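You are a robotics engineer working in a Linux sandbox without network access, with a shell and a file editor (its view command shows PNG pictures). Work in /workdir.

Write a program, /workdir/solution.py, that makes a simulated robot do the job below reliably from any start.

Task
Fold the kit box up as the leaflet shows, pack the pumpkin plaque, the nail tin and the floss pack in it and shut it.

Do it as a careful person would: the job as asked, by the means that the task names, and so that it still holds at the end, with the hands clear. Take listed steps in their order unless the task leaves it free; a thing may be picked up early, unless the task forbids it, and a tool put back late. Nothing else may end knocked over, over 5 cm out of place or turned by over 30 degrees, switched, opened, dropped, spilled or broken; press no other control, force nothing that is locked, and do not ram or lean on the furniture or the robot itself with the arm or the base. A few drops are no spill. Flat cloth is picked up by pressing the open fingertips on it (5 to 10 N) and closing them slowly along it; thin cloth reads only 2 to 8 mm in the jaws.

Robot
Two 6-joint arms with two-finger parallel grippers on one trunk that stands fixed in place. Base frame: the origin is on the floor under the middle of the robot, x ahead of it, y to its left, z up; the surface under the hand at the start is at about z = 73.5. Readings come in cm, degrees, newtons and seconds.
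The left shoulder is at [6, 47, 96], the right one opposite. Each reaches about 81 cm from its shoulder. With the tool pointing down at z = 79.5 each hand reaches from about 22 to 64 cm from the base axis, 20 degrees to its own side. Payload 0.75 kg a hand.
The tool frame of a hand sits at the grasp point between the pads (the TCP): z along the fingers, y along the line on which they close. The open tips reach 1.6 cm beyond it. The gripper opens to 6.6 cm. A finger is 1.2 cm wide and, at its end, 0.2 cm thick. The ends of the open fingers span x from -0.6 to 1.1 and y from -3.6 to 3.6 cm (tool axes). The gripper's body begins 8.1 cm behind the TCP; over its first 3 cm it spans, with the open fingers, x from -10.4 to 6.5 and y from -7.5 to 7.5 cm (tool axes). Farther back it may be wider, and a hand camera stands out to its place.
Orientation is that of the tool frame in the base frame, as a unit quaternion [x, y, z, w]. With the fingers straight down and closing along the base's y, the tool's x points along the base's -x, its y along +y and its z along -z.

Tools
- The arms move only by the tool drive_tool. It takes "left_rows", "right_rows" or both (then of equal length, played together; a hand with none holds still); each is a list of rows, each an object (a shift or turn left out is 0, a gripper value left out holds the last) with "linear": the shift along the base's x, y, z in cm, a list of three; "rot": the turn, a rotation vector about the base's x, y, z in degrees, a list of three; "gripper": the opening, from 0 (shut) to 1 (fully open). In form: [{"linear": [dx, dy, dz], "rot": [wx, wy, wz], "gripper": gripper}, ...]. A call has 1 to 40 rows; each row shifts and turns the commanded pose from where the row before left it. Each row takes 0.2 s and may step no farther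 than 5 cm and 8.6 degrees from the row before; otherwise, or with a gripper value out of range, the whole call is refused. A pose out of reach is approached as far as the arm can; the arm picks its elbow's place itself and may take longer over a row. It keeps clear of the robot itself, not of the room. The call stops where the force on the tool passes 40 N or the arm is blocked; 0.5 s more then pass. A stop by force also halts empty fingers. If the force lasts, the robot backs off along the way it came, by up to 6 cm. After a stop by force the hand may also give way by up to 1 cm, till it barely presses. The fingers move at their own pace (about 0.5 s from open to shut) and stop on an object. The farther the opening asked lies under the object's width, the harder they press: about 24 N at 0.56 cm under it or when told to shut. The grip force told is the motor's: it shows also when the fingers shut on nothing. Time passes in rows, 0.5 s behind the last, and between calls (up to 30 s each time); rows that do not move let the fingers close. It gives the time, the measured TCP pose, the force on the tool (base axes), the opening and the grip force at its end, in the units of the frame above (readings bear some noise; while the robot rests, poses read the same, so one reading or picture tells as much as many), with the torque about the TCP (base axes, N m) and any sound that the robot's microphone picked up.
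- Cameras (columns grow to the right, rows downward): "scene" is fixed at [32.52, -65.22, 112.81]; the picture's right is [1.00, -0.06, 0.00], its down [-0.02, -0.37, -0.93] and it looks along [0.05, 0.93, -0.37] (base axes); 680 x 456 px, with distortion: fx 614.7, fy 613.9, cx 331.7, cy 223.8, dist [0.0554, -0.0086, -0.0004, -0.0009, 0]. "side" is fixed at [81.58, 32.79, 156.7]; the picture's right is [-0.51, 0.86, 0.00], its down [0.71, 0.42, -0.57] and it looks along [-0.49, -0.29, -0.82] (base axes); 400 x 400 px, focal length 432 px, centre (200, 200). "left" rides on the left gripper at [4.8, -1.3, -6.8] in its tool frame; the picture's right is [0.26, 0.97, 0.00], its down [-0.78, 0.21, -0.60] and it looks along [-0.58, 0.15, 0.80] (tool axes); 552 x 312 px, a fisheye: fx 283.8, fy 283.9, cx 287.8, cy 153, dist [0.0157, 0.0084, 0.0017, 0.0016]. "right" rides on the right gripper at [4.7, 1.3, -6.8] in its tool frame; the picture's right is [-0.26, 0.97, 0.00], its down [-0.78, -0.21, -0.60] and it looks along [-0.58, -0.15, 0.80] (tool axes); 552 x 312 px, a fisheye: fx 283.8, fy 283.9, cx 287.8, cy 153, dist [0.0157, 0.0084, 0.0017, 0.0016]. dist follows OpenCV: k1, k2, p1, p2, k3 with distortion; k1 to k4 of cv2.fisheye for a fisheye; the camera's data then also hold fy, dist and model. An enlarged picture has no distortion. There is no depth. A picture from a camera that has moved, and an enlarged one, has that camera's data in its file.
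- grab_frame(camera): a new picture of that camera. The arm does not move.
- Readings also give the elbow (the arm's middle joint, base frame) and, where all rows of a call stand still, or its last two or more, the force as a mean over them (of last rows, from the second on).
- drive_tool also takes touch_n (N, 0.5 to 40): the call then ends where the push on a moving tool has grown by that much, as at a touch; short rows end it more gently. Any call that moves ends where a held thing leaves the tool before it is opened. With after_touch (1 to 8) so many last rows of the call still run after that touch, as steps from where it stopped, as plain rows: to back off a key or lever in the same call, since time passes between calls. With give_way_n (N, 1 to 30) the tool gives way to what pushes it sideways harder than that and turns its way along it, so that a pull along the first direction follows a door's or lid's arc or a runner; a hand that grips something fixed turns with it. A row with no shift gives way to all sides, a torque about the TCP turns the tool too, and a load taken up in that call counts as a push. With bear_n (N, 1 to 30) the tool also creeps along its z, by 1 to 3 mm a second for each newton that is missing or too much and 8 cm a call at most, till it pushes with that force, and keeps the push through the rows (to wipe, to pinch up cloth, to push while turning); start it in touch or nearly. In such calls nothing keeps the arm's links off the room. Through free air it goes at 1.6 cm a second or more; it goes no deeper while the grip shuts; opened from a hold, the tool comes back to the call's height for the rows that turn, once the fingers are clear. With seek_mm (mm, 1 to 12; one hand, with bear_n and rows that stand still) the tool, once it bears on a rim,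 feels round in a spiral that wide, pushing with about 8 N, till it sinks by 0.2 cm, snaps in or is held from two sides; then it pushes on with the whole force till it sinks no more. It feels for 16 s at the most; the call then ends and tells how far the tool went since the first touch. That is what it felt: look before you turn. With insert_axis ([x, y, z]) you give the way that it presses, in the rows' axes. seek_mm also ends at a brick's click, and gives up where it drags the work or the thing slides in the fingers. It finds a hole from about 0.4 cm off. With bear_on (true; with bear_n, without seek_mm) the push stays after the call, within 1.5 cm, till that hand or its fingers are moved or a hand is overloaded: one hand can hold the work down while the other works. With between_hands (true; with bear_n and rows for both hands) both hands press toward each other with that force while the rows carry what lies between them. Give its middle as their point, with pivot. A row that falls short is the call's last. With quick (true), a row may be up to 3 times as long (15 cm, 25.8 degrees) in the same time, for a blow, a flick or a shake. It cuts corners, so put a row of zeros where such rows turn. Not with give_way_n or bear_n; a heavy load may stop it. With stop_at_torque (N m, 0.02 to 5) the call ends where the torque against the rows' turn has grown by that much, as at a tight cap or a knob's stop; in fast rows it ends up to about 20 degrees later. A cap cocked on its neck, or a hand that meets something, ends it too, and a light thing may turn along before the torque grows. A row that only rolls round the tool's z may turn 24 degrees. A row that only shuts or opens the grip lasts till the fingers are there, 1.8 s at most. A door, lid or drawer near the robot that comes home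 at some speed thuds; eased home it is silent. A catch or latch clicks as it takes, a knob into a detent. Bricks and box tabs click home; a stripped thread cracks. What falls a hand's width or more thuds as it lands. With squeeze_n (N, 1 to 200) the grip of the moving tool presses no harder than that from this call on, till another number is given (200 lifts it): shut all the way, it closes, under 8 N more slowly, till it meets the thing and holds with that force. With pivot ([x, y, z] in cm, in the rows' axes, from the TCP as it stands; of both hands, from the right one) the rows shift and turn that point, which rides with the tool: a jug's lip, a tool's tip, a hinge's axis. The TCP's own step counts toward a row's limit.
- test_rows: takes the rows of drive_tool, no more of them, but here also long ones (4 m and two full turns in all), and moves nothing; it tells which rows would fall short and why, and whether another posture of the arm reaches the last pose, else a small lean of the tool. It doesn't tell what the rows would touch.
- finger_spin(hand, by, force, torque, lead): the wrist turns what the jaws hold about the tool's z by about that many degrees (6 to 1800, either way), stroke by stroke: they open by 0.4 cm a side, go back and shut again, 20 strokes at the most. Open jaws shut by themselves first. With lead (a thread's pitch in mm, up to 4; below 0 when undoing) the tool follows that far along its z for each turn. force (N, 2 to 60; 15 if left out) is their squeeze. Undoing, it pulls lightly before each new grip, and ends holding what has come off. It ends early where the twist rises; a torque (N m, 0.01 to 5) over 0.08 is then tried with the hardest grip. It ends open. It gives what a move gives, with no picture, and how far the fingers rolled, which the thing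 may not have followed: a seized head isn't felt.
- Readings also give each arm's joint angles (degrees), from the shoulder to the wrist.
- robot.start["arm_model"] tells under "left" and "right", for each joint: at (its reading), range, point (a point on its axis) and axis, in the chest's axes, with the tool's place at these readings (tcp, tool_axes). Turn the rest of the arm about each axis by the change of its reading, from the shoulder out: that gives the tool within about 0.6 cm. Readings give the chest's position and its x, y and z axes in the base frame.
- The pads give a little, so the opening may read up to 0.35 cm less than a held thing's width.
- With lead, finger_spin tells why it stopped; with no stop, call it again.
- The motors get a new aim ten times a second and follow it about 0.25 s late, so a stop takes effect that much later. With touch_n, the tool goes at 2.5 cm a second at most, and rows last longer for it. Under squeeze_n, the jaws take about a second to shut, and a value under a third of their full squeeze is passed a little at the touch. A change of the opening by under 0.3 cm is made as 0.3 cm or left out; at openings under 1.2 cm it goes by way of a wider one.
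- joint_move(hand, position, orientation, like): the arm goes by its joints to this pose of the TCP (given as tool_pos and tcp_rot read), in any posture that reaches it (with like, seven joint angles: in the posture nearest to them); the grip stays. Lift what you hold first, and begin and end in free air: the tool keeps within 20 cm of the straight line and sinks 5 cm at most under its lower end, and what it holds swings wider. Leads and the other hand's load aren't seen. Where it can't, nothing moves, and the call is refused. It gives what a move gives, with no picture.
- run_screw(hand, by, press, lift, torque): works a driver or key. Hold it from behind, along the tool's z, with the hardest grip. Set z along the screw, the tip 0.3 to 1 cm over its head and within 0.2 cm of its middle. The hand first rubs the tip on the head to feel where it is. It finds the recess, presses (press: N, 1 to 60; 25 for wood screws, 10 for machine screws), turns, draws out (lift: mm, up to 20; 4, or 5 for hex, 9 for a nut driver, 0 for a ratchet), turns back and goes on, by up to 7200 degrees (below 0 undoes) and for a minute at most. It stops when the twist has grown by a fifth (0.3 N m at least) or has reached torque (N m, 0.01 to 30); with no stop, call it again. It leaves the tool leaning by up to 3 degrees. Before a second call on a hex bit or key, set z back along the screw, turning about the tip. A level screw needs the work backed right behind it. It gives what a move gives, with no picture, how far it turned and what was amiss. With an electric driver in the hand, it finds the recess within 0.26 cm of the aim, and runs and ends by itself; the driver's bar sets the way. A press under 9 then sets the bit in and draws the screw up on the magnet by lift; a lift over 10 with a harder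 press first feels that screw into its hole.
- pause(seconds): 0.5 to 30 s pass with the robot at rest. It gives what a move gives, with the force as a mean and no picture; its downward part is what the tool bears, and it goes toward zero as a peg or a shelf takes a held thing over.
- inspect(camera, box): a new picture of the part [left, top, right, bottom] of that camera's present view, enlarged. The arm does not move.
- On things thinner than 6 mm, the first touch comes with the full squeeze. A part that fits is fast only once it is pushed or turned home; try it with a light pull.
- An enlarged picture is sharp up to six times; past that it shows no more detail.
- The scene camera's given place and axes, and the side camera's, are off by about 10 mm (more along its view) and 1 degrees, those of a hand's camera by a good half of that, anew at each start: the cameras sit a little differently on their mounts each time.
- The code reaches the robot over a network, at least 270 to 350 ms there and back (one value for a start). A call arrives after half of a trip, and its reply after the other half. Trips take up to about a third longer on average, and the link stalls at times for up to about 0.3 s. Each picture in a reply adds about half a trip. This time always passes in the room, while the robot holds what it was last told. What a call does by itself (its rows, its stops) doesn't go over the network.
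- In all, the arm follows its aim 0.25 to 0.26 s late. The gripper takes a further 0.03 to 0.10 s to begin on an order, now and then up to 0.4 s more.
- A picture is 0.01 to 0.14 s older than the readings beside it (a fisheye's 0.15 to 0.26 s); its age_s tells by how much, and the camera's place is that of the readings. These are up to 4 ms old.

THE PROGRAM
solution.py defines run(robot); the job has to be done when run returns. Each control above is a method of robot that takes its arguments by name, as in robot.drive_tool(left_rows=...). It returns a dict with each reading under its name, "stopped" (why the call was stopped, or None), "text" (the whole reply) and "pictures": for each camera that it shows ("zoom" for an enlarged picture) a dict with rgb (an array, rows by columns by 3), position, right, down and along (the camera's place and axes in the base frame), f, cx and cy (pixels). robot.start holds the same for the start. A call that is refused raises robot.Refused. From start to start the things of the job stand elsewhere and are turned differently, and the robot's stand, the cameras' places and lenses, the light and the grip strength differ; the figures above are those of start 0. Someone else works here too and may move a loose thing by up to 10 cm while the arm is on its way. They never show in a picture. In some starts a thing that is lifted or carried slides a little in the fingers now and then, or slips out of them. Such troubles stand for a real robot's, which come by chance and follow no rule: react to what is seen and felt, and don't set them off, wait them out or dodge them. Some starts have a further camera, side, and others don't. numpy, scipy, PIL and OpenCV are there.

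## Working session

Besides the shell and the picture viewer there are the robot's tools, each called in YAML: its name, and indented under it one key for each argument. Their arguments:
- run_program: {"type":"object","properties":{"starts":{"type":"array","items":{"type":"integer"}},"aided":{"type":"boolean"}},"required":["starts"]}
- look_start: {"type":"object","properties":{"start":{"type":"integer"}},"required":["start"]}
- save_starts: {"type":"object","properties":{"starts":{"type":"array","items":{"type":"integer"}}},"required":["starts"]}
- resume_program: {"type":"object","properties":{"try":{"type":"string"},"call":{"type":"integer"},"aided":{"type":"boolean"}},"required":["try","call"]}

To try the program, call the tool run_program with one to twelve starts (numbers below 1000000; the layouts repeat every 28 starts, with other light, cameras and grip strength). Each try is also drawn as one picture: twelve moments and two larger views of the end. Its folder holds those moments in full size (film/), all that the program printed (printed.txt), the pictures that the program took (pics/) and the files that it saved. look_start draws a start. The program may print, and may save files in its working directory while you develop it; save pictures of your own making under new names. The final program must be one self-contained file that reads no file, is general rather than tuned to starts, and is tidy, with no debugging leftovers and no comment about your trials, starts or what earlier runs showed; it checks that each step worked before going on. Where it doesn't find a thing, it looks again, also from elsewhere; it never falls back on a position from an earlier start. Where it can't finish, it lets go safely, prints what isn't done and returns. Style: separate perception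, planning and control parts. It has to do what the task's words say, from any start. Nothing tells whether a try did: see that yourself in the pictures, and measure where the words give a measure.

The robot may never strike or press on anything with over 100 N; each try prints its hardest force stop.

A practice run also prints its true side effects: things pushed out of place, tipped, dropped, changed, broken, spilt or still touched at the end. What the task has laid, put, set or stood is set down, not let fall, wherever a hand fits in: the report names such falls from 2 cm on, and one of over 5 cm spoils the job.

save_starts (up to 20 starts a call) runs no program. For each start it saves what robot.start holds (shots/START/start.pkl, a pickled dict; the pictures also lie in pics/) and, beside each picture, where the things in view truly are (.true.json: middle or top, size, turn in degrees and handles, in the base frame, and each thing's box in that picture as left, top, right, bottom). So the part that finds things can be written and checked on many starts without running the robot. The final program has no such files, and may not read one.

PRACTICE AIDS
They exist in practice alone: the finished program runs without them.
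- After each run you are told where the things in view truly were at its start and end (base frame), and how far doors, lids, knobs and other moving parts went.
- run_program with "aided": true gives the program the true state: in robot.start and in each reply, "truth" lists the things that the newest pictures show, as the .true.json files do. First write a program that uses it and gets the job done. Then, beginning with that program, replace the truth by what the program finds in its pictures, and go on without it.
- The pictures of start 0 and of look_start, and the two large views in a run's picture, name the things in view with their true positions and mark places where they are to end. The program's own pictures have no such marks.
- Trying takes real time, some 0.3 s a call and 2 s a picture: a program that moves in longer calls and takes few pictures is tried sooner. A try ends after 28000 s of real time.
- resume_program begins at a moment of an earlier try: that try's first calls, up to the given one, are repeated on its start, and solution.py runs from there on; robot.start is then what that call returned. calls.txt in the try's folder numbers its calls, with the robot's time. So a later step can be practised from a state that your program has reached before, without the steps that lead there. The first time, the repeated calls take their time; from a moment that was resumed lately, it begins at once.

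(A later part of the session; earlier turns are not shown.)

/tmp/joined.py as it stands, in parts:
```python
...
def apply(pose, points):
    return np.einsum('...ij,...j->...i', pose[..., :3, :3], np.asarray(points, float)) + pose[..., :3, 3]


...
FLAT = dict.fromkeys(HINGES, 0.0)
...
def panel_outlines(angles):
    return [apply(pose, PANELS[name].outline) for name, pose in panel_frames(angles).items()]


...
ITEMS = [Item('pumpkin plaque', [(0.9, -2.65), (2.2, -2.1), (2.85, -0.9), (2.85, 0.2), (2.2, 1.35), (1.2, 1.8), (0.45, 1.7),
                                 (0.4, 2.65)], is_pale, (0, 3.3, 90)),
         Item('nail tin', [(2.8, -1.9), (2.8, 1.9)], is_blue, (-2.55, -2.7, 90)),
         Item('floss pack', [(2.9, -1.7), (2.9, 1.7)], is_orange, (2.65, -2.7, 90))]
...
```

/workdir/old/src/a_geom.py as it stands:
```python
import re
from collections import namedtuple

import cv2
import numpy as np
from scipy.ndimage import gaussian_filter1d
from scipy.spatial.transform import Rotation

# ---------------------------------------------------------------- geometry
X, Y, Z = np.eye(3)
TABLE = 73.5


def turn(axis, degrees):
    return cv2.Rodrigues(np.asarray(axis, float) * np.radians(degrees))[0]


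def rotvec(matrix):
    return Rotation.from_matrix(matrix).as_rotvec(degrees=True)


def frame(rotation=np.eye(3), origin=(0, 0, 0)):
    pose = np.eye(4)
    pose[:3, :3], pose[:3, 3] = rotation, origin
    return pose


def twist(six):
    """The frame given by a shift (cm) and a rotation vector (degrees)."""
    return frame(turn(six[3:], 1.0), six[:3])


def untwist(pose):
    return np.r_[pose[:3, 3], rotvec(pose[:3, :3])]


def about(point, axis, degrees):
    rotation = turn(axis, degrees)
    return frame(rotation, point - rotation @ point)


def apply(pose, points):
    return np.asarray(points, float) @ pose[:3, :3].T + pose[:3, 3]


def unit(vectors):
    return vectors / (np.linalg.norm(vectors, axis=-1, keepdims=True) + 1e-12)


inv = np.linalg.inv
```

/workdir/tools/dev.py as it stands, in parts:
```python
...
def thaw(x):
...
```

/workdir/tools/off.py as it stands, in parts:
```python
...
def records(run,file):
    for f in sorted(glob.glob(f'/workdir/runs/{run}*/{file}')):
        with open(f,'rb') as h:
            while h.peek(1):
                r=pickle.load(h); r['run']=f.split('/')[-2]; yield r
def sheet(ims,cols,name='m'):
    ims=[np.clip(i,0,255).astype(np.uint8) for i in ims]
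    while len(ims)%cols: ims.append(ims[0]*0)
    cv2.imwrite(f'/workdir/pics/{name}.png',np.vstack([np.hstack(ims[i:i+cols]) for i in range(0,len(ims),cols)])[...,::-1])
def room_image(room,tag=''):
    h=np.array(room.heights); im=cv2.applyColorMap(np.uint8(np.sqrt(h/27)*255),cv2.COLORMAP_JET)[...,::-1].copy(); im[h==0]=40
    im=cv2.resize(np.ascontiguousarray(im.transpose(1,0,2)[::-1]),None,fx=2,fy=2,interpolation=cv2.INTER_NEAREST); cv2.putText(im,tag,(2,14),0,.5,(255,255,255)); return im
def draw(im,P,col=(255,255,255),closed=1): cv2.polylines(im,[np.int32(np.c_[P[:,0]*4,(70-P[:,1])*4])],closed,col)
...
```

```bash
cd /workdir && grep -h "WITHDRAW\|route" runs/084_start2/log.txt runs/084_start19/log.txt | cut -c1-150; grep -h place runs/084_start2/log.txt | awk '{printf "%s;", $0}' | sed 's/place//g; s/\.0 / /g; s/\.0\]/]/g' | cut -c1-1100; echo; grep -h place runs/084_start19/log.txt | tail -4
cat > /tmp/s.py <<'E'
ims=[]
for run in ('084_start16','084_start2','084_start19'):
    st=thaw(next(records(run,'states.pkl'))); im=room_image(st['room'],run[4:])
    for o in panel_outlines(FLAT): draw(im,apply(st['box'],o))
    for i in ITEMS: draw(im,apply(st['items'][i.name],i.top),(255,255,0))
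    ims.append(im[20:420,40:])
sheet(ims,3)
E
tools/py /tmp/s.py
```

```text
73 WITHDRAW Trouble("a move fell short: row 1 (row 1: the arm would meet the robot's body; short by 0.7 cm and 2.0 degrees)")
84 WITHDRAW Trouble("a move fell short: row 1 (row 1: the arm would meet the robot's body; short by 0.4 cm and 0.0 degrees)")
103 WITHDRAW Trouble("a move fell short: row 1 (row 1: the arm would meet the robot's body; short by 0.7 cm and 2.0 degrees)")
222 WITHDRAW Trouble('a move fell short: stopped in row 3 (left hand): the force on the tool passed its limit at 42 N (the readings are from after the
398 WITHDRAW Trouble('a move fell short: stopped in row 3 (left hand): the force on the tool passed its limit at 40 N (the readings are from after the
708 WITHDRAW Trouble('a move fell short: row 2 (row 2: joint 2 at its end (1 is at the shoulder); short by 2.0 cm and 0.0 degrees)')
787 WITHDRAW Trouble('a move fell short: row 3 (row 3: joint 2 at its end (1 is at the shoulder); short by 2.1 cm and 0.0 degrees)')
859 WITHDRAW Trouble('a move fell short: row 1 (row 1: joint 2 at its end (1 is at the shoulder); short by 0.9 cm and 1.0 degrees)')
937 WITHDRAW Trouble('a move fell short: row 36 (row 36: joint 2 at its end (1 is at the shoulder); short by 2.6 cm and 1.0 degrees)')
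946 WITHDRAW Trouble('the front wall does not lock')
140 WITHDRAW Trouble('a move fell short: stopped in row 4 (left hand): the force on the tool passed its limit at 40 N (the readings are from after the
680 route right [0.9 0.5 0.5 0.5 0.5 0.5 1.0 2.0 3.5 2.7 -2.1 2.1]
681 WITHDRAW Trouble('a move fell short: row 32 (row 32: joint 6 at its end (1 is at the shoulder); short by 1.3 cm and 0.0 degrees)')
728 route right [0.9 0.5 0.5 0.5 0.5 0.5 1.1 2.2 3.0 3.3 -1.4 2.8]
729 WITHDRAW Trouble('a move fell short: row 32 (row 32: joint 6 at its end (1 is at the shoulder); short by 2.1 cm and 0.0 degrees)')
785 WITHDRAW Trouble('the front wall does not lock')
42  [36 24 -10] -6.1 -> -0.2;51  [36 24 -10] -1.2 -> -0.2;59  [36 24 -10] 0 -> -0.2;78  [36 24 -10] 0 -> -0.2;89  [36 24 -10] -0 -> -0.2;108  [36 24 -10] 0 -> -0.2;128  [36 24 -10] -0.5 -> 0.3;136  [36 24 -10] 0.1 -> 0.3;147  [36 24 -10] 0 -> 0.6;155  [36 24 -10] 0.5 -> 0.6;167  [36 24 -10] 0 -> 1.4;196  [36 24 -10] -0.5 -> 0.0;204  [36 24 -10] 0 -> 0.0;227  [36 24 -10] -0.1 -> 0.2;239  [36 22 -10] -0.4 -> 0.6;247  [36 22 -10] 0.5 -> 0.6;259  [34 22 -10] -0.3 -> 0.1;269  [34 22 -10] -0.1 -> 0.2;279  [34 22 -10] -0.8 -> -0.3;314  [32 24 -20] 0.3 -> 1.9;322  [32 24 -20] 0.5 -> 1.9;334  [32 24 -20] 0.5 -> 1.9;353  [36 22 -10] -1.2 -> 2.0;361  [36 22 -10] 0.5 -> 2.0;378  [36 22 -10] 0.5 -> 2.0;395  [34 20 -10] 0.5 -> 2.3;403  [34 20 -10] 0.5 -> 2.3;539  [32 20 40] -0.3 -> 2.8;549  [32 22 50] -0.2 -> 2.7;560  [32 22 50] -0.2 -> 2.7;580  [32 20 40] 0 -> 2.8;588  [32 20 40] 0 -> 2.7;596  [32 20 40] -0.4 -> 2.6;616  [32 22 50] 0 -> 3.2;624  [32 22 50] -0.5 -> 3.2;632  [32 22 50] 0.5 -> 3.2;672  [38 18 10] -3.6 -> -0.2;680  [38 18 10] -3.6 -> -0.2;688  [38 18 10] -3.6 -> -0.2;717  [32 24 60] 

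516 place [36.0 10.0 0.0] -1.5 -> 4.8
654 place [42.0 2.0 0.0] -0.4 -> 2.3
662 place [42.0 2.0 0.0] -0.2 -> 2.3
746 place [40.0 10.0 0.0] 1.2 -> 2.4
```

View /workdir/pics/m.png

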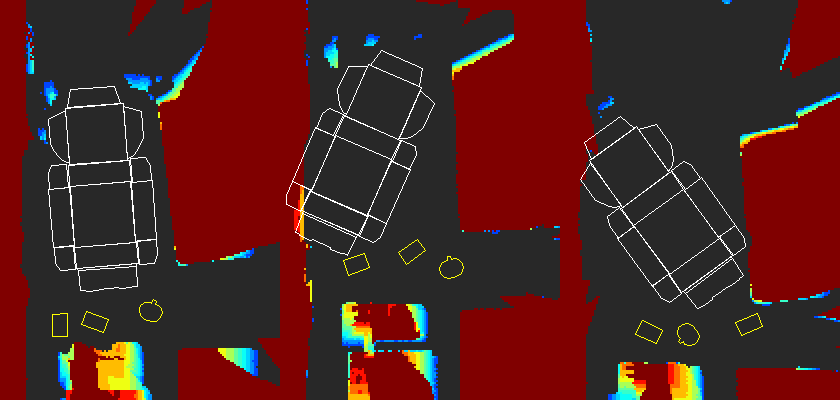

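```bash
cd /workdir && ls -la . src tools notes && wc -l src/*.py
```

```text
.:
total 140
drwxr-xr-x 10 agent agent   4096 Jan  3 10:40 .
drwxr-xr-x 22 root  root    4096 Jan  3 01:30 ..
drwxr-xr-x  2 agent agent   4096 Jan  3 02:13 notes
drwxr-xr-x  3 agent agent   4096 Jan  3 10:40 old
drwxr-xr-x  2 agent agent   4096 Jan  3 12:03 pics
drwxr-xr-x 93 agent agent   4096 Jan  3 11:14 runs
drwxr-xr-x 30 agent agent   4096 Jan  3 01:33 shots
-rw-r--r--  1 agent agent 100659 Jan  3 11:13 solution.py
drwxr-xr-x  2 agent agent   4096 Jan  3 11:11 src
drwxr-xr-x  3 agent agent   4096 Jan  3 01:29 start0
drwxr-xr-x  2 agent agent   4096 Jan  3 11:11 tools

notes:
total 20
drwxr-xr-x  2 agent agent  4096 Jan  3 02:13 .
drwxr-xr-x 10 agent agent  4096 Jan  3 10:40 ..

src:
total 128
drwxr-xr-x  2 agent agent 4096 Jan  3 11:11 .
drwxr-xr-x 10 agent agent 4096 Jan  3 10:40 ..
-rw-r--r--  1 agent agent 2600 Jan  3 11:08 a_geom.py
-rw-r--r--  1 agent agent 5065 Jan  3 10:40 b_model.py
-rw-r--r--  1 agent agent 4974 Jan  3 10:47 b_robot.py
-rw-r--r--  1 agent agent 6199 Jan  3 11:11 c_view.py
-rw-r--r--  1 agent agent 9682 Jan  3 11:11 d_fit.py
-rw-r--r--  1 agent agent 2653 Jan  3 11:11 d_items.py
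-rw-r--r--  1 agent agent 2439 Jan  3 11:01 d_room.py
-rw-r--r--  1 agent agent 4374 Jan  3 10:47 e_calib.py
-rw-r--r--  1 agent agent 8890 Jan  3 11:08 f_strokes.py
-rw-r--r--  1 agent agent 7486 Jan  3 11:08 f_strokes2.py
-rw-r--r--  1 agent agent 9746 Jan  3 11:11 g_plan.py
-rw-r--r--  1 agent agent 7370 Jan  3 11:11 h_ctrl.py
-rw-r--r--  1 agent agent 7462 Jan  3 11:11 i_crew.py
-rw-r--r--  1 agent agent 7147 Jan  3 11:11 j_look.py
-rw-r--r--  1 agent agent 7457 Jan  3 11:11 k_job.py

tools:
total 56
drwxr-xr-x  2 agent agent 4096 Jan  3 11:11 .
drwxr-xr-x 10 agent agent 4096 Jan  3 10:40 ..
-rw-r--r--  1 agent agent 1169 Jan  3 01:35 cam.py
-rw-r--r--  1 agent agent 3090 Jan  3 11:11 dev.py
-rw-r--r--  1 agent agent 4013 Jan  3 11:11 e.py
-rw-r--r--  1 agent agent 2177 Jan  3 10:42 lay.py
-rwxr-xr-x  1 agent agent  326 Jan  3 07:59 lg
-rw-r--r--  1 agent agent  261 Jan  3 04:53 lib.py
-rw-r--r--  1 agent agent  808 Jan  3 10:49 mk.py
-rw-r--r--  1 agent agent  612 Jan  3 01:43 mont.py
-rw-r--r--  1 agent agent 1387 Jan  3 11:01 off.py
-rwxr-xr-x  1 agent agent  317 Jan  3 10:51 py
-rw-r--r--  1 agent agent 2029 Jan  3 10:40 t_old.py
-rw-r--r--  1 agent agent  946 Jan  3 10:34 vw.py
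   92 src/a_geom.py
  107 src/b_model.py
   93 src/b_robot.py
  127 src/c_view.py
  166 src/d_fit.py
   56 src/d_items.py
   48 src/d_room.py
   88 src/e_calib.py
  171 src/f_strokes.py
  129 src/f_strokes2.py
  160 src/g_plan.py
  144 src/h_ctrl.py
  173 src/i_crew.py
  120 src/j_look.py
  179 src/k_job.py
 1853 total
```

```bash
cd /workdir && cat src/a_geom.py src/b_model.py src/b_robot.py
```

```text
"""Fold the kit box up, pack the pumpkin plaque, the nail tin and the floss pack in it, and shut it.

Lengths are in cm, angles in degrees, forces in N. The parts, in order: geometry, perception, planning,
control, and the job that ties them together.
"""
import copy
import itertools
import re
from collections import namedtuple

import cv2
import numpy as np
from numpy.linalg import inv, norm
from scipy import ndimage
from scipy.spatial.transform import Rotation

# ================================================================ geometry
X, Y, Z = np.eye(3)
TABLE = 73.5


def cos(degrees):
    return np.cos(np.radians(degrees))


def sin(degrees):
    return np.sin(np.radians(degrees))


def heading(y, x):
    return np.degrees(np.arctan2(y, x))


def unit(vectors):
    return vectors / (norm(vectors, axis=-1, keepdims=True) + 1e-12)


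def turn(axis, degrees):
    vectors = np.asarray(axis, float) * np.radians(degrees)[..., None]
    return Rotation.from_rotvec(vectors.reshape(-1, 3)).as_matrix().reshape(vectors.shape + (3,))


def rotvec(matrix):
    return Rotation.from_matrix(matrix).as_rotvec(degrees=True)


def frame(rotation=np.eye(3), origin=(0, 0, 0)):
    pose = np.zeros(np.broadcast_shapes(rotation.shape[:-2], np.shape(origin)[:-1]) + (4, 4))
    pose[..., :3, :3], pose[..., :3, 3], pose[..., 3, 3] = rotation, origin, 1
    return pose


def apply(pose, points):
    return np.einsum('...ij,...j->...i', pose[..., :3, :3], np.asarray(points, float)) + pose[..., :3, 3]


def twist(six):
    """The frame given by a shift and a rotation vector."""
    return frame(turn(six[3:], 1.0), six[:3])


def untwist(pose):
    return np.r_[pose[:3, 3], rotvec(pose[:3, :3])]


def about(point, axis, degrees):
    rotation = turn(axis, degrees)
    return frame(rotation, point - rotation @ point)


def shifted(pose, shift):
    return frame(origin=shift) @ pose


def lying(place, height=TABLE):
    """The level frame at a place (x, y, yaw)."""
    x, y, yaw = np.moveaxis(np.asarray(place, float), -1, 0)
    return frame(turn(Z, yaw), np.stack([x, y, 0 * x + height], -1))


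def place_of(pose):
    return np.array([pose[0, 3], pose[1, 3], heading(pose[1, 0], pose[0, 0])])


def grid(*ranges):
    return np.stack(np.meshgrid(*ranges, indexing='ij'), -1).astype(float)


def block_distance(pose, half, points):
    """Signed distance of the points from a cuboid of these half sizes that hangs from the origin of a frame."""
    beyond = np.abs(apply(inv(pose), points) + half[2] * Z) - half
    return norm(np.maximum(beyond, 0), axis=-1) + np.minimum(beyond.max(-1), 0)


# ---------------------------------------------------------------- the kit box
# Box frame: origin in the middle of the base, at half the card's thickness; y points to the lid.
HALF_CARD = 0.15
BOX_LEVEL = TABLE + HALF_CARD


class Panel:
    """A stiff piece of the blank; hinge, outward direction and outline are given for the flat blank."""

    def __init__(self, parent, hinge, outward, outline):
        self.parent = parent
        self.hinge, self.outward = np.r_[hinge, 0.0], np.r_[outward, 0.0]
        self.axis = np.cross(self.outward, Z)
        corners = np.array(outline, float)
        self.corners = corners if cv2.contourArea(corners.astype(np.float32), True) > 0 else corners[::-1]
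        self.outline = np.c_[self.corners, np.zeros(len(corners))]
        self.depth = np.max((corners - hinge) @ outward)
        self.frame = frame(np.column_stack([-self.outward, np.cross(Z, -self.outward), Z]), self.hinge)

    def holds(self, xy):
        a, b = self.corners, np.roll(self.corners, -1, 0)
        x, y = xy[:, :1], xy[:, 1:2]
        crossing = a[:, 0] + (y - a[:, 1]) * (b[:, 0] - a[:, 0]) / (b[:, 1] - a[:, 1] + 1e-12)
        return (((a[:, 1] > y) != (b[:, 1] > y)) & (x < crossing)).sum(1) % 2 == 1


def mirrored(half):
    return half + [(-x, y) for x, y in half[::-1]]


def make_panels():
    panels = {
        'base': Panel(None, (0, 0), (1, 0), mirrored([(7.65, -7.65), (7.65, 7.65)])),
        'front': Panel('base', (0, -7.65), (0, -1), mirrored([(7.8, -7.65), (7.8, -12.96)])),
        'top': Panel('front', (0, -12.96), (0, -1), mirrored([(7.35, -12.96), (7.33, -13.64)])),
        'inner': Panel('top', (0, -13.64), (0, -1), mirrored(
            [(7.33, -13.64), (7.08, -18.62), (5.99, -18.62), (5.7, -18.9), (2.7, -18.9), (2.4, -18.62)])),
        'back': Panel('base', (0, 7.65), (0, 1), mirrored([(7.67, 7.65), (7.67, 12.95)])),
        'lid': Panel('back', (0, 12.95), (0, 1), mirrored([(7.28, 12.95), (7.28, 27.2)])),
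        'flap': Panel('lid', (0, 27.2), (0, 1), mirrored([(6.72, 27.2), (5.6, 31.62)])),
    }
    panels['inner'].depth = 4.98
    side = [(7.65, -7.35), (12.97, -7.35), (12.97, 7.35), (7.65, 7.35)]
    ear = [(8.0, 7.35), (12.78, 7.35), (12.78, 11.2), (11.8, 13.21), (8.0, 13.21)]
    wing = [(7.28, 13.44), (8.12, 13.62), (8.96, 14.15), (9.93, 15.18), (10.88, 16.62), (11.73, 18.32),
            (11.73, 24.75), (7.28, 26.48)]
    for name, s in (('left', -1), ('right', 1)):
        panels[name + ' side'] = Panel('base', (7.65 * s, 0), (s, 0), np.multiply(side, (s, 1)))
        panels[name + ' wing'] = Panel('lid', (7.14 * s, 21.5), (s, 0), np.multiply(wing, (s, 1)))
        for end, t in (('front', -1), ('back', 1)):
            panels[f'{name} {end} ear'] = Panel(
                name + ' side', (12.8 * s, 7.35 * t), (0, t), np.multiply(ear, (s, t)))
    return panels


PANELS = make_panels()
HINGES = list(PANELS)[1:]
SIDES, EARS, WINGS = ([name for name in PANELS if name.endswith(kind)] for kind in ('side', 'ear', 'wing'))
SLOTS = [Panel('base', (0, 0), (1, 0), np.multiply([(2.36, -7.23), (6.04, -7.23), (6.04, -6.77), (2.36, -6.77)], (s, 1)))
         for s in (-1, 1)]
FLAT = dict.fromkeys(HINGES, 0.0)


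def panel_frames(angles):
    """For each panel, the frame that takes its flat coordinates to the box frame."""
    frames = {'base': np.eye(4)}
    rotations = turn([PANELS[name].axis for name in HINGES], np.array([angles[name] for name in HINGES]))
    for name, rotation in zip(HINGES, rotations):
        panel = PANELS[name]
        frames[name] = frames[panel.parent] @ frame(rotation, panel.hinge - rotation @ panel.hinge)
    return frames


def panel_outlines(angles):
    return [apply(pose, PANELS[name].outline) for name, pose in panel_frames(angles).items()]


def moved_by(*hinges):
    """Numbers of the panels that turn with these hinges."""
    names = list(hinges)
    for name, panel in PANELS.items():
        if panel.parent in names:
            names.append(name)
    return [list(PANELS).index(name) for name in names]


def make_borders(spacing=0.4):
    """Points along the panels' borders: panel number, flat position, outward normal, and whether it is a cut."""
    parts = []
    for owner, corners in list(enumerate(p.corners for p in PANELS.values())) + [(0, s.corners[::-1]) for s in SLOTS]:
        for a, b in zip(corners, np.roll(corners, -1, 0)):
            count = int(norm(b - a) / spacing)
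            xy = a + np.outer((np.arange(count) + 0.5) / max(count, 1), b - a)
            normal = unit(np.array([b[1] - a[1], a[0] - b[0], 0]))
            beyond = xy + 0.12 * normal[:2]
            cut = ~np.any([p.holds(beyond) for p in PANELS.values()], 0) | np.any([s.holds(beyond) for s in SLOTS], 0)
            parts.append((np.full(count, owner), np.c_[xy, np.zeros(count)], np.tile(normal, (count, 1)), cut))
    return [np.concatenate(column) for column in zip(*parts)]


BORDER_OWNER, BORDER_POINT, BORDER_NORMAL, BORDER_CUT = make_borders()


def border_frames(frames):
    return np.array(list(frames.values()))[BORDER_OWNER]


# ---------------------------------------------------------------- the arms
# A hand's pose is that of the frame between the fingers' ends, with the tool's axes.
SIGN = {'left': -1, 'right': 1}
UPPER_ARM, UPPER_BEND, FOREARM, WRIST_TO_TCP = 30.59, 11.23, 30.0, 20.0
BEAM_EDGE, BEAM_TOP, BEAM_BOTTOM, FOOT_RADIUS = 17.0, 82.5, 77.5, 11.0
ENDS = frame(origin=(0.36, 0, 1.41))
OPEN = 6.6


def shoulder(side):
    return np.array([6.0, -47.0 * SIGN[side], 96.0])


def links(side, q):
    """Axes of the six joints, a point on each, and the hand's pose."""
    s, top, q = SIGN[side], shoulder(side), np.moveaxis(q, -1, 0)
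    swing = turn(Z, s * q[0])
    forearm = swing @ turn(Y, q[1] + q[2])
    rolled = forearm @ turn(Z, s * q[3])
    hand = rolled @ turn(Y, q[4]) @ turn(Z, s * q[5])
    elbow = top + (swing @ turn(Y, q[1] + UPPER_BEND))[..., 2] * UPPER_ARM
    wrist = elbow + forearm[..., 2] * FOREARM
    axes = [s * Z, swing[..., 1], swing[..., 1], s * forearm[..., 2], rolled[..., 1], s * hand[..., 2]]
    return axes, [top, top, elbow, wrist, wrist, wrist], frame(hand, wrist + hand[..., 2] * WRIST_TO_TCP) @ ENDS


def joint_angles(side, hand):
    """The joints for a pose of the hand; beyond reach, those of the stretched arm."""
    s = SIGN[side]
    x, y, z = np.moveaxis(apply(hand @ inv(ENDS), -WRIST_TO_TCP * Z) - shoulder(side), -1, 0)
    span, swing, slant = np.sqrt(x * x + y * y + z * z), heading(y, x), heading(np.hypot(x, y), z)
    rise, drop = (np.degrees(np.arccos(np.clip((a * a + span * span - b * b) / (2 * a * span), -1, 1)))
                  for a, b in ((UPPER_ARM, FOREARM), (FOREARM, UPPER_ARM)))
    rest = turn(Y, -slant - drop) @ turn(Z, -swing) @ hand[..., :3, :3]
    roll, spin = heading(rest[..., 1, 2], rest[..., 0, 2]), heading(rest[..., 2, 1], -rest[..., 2, 0])
    bend = np.degrees(np.arccos(np.clip(rest[..., 2, 2], -1, 1)))
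    return np.stack([s * swing, slant - rise - UPPER_BEND, rise + drop + UPPER_BEND, s * roll, bend, s * spin], -1)


def sag(q, shoulder_give, elbow_give):
    """How far the arm's weight bends its joints, from what they give with the arm stretched out."""
    forearm = sin(q[..., 1] + q[..., 2])
    whole = (UPPER_ARM * sin(q[..., 1] + UPPER_BEND) + FOREARM * forearm) / 50
    return np.stack([shoulder_give * whole, elbow_give * forearm], -1) @ np.eye(6)[1:3]


def downward(yaw=0.0, lean=0.0, toward=0.0):
    """The hand's axes: fingers down and closing along y turned by yaw, then leant, the wrist toward that heading."""
    return turn(turn(Z, toward)[..., 1], lean) @ turn(Z, yaw) @ np.diag([-1.0, 1, -1])


def both_sides(balls):
    return np.array([(x, s * y, z, radius) for x, y, z, radius in balls for s in ((-1, 1) if y else (1,))])


def hand_balls(opening):
    """Balls (x, y, z, radius) that hold the hand's outermost parts."""
    y = opening / 2
    return both_sides([(0, y + 0.2, -0.4, 0.4), (0, y + 0.8, -2, 0.8), (-0.3, y + 1.4, -4.5, 1.4),
                       (-0.4, y + 2.1, -8, 2.2), (0, 5.8, -11.4, 2.0), (-8.8, 0, -12, 2.6), (4.6, 0.7, -9.4, 2.2),
                       (0, 0, -15, 4.2), (0, 0, -21.4, 4.5)])


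GUARDED_BALLS = both_sides([(-0.2, 3.2, -2.7, 2.5), (-0.2, 3.3, -7.0, 3.8), (-0.3, 4.3, -10.3, 4.3),
                            (-9.4, 1.1, -12.1, 3.2), (-6.0, 0, -13.0, 3.0), (4.6, 1.1, -9.4, 2.4), (2.9, 0, -13.2, 3.4)])


def leeway(side, q, least_bend):
    """How far the arm is from its joints' ends, its singular poses and the room it keeps round the robot; about in cm."""
    centres = apply(links(side, q)[2][..., None, :, :], GUARDED_BALLS[:, :3])
    ahead, above = centres[..., 0] - BEAM_EDGE, centres[..., 2] - BEAM_TOP
    beam = np.hypot(np.maximum(ahead, 0), np.maximum(above, 0)) + np.minimum(np.maximum(ahead, above), 0)
    foot = norm((centres - shoulder(side))[..., :2], axis=-1) - FOOT_RADIUS
    joints = np.minimum(q - (-170, -100, 26, -160, least_bend, -170), (170, 68, 172, 160, 122, 170) - q) / 4
    return np.minimum(joints.min(-1), (np.minimum(beam, foot) - GUARDED_BALLS[:, 3]).min(-1) - 0.6)


def finger_hull(sign, opening):
    depth = np.linspace(0, 8.5, 7)[:, None]
    edges = [((-0.5, 0, 0), (-0.36, 0.06, -1)), ((0.5, 0, 0), (0.25, 0.06, -1)),
             ((-0.5, 0.2, 0), (-0.36, 0.5, -1)), ((0.5, 0.2, 0), (0.25, 0.5, -1))]
    return (np.vstack([start + depth * way for start, way in edges]) + Y * opening / 2) * (1, sign, 1)


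def finger_outline():
    """Points on the open fingers' outline near their ends, as the hand's camera sees it, and its direction there."""
    depth, across = np.linspace(0.3, 2.5, 8)[:, None], np.linspace(-0.3, 0.3, 4)[:, None]
    far, near = np.array([-0.35, 0.095, -1]), np.array([0.197, 0.45, -1])
    points = np.vstack([depth * far - 0.485 * X, across * X, depth * near + (0.485, 0.2, 0)]) + 3.26 * Y
    ways = np.vstack([0 * depth - far, 0 * across + X, 0 * depth + near])
    return np.vstack([points, points * (1, -1, 1)]), np.vstack([ways, ways * (-1, 1, -1)])
```

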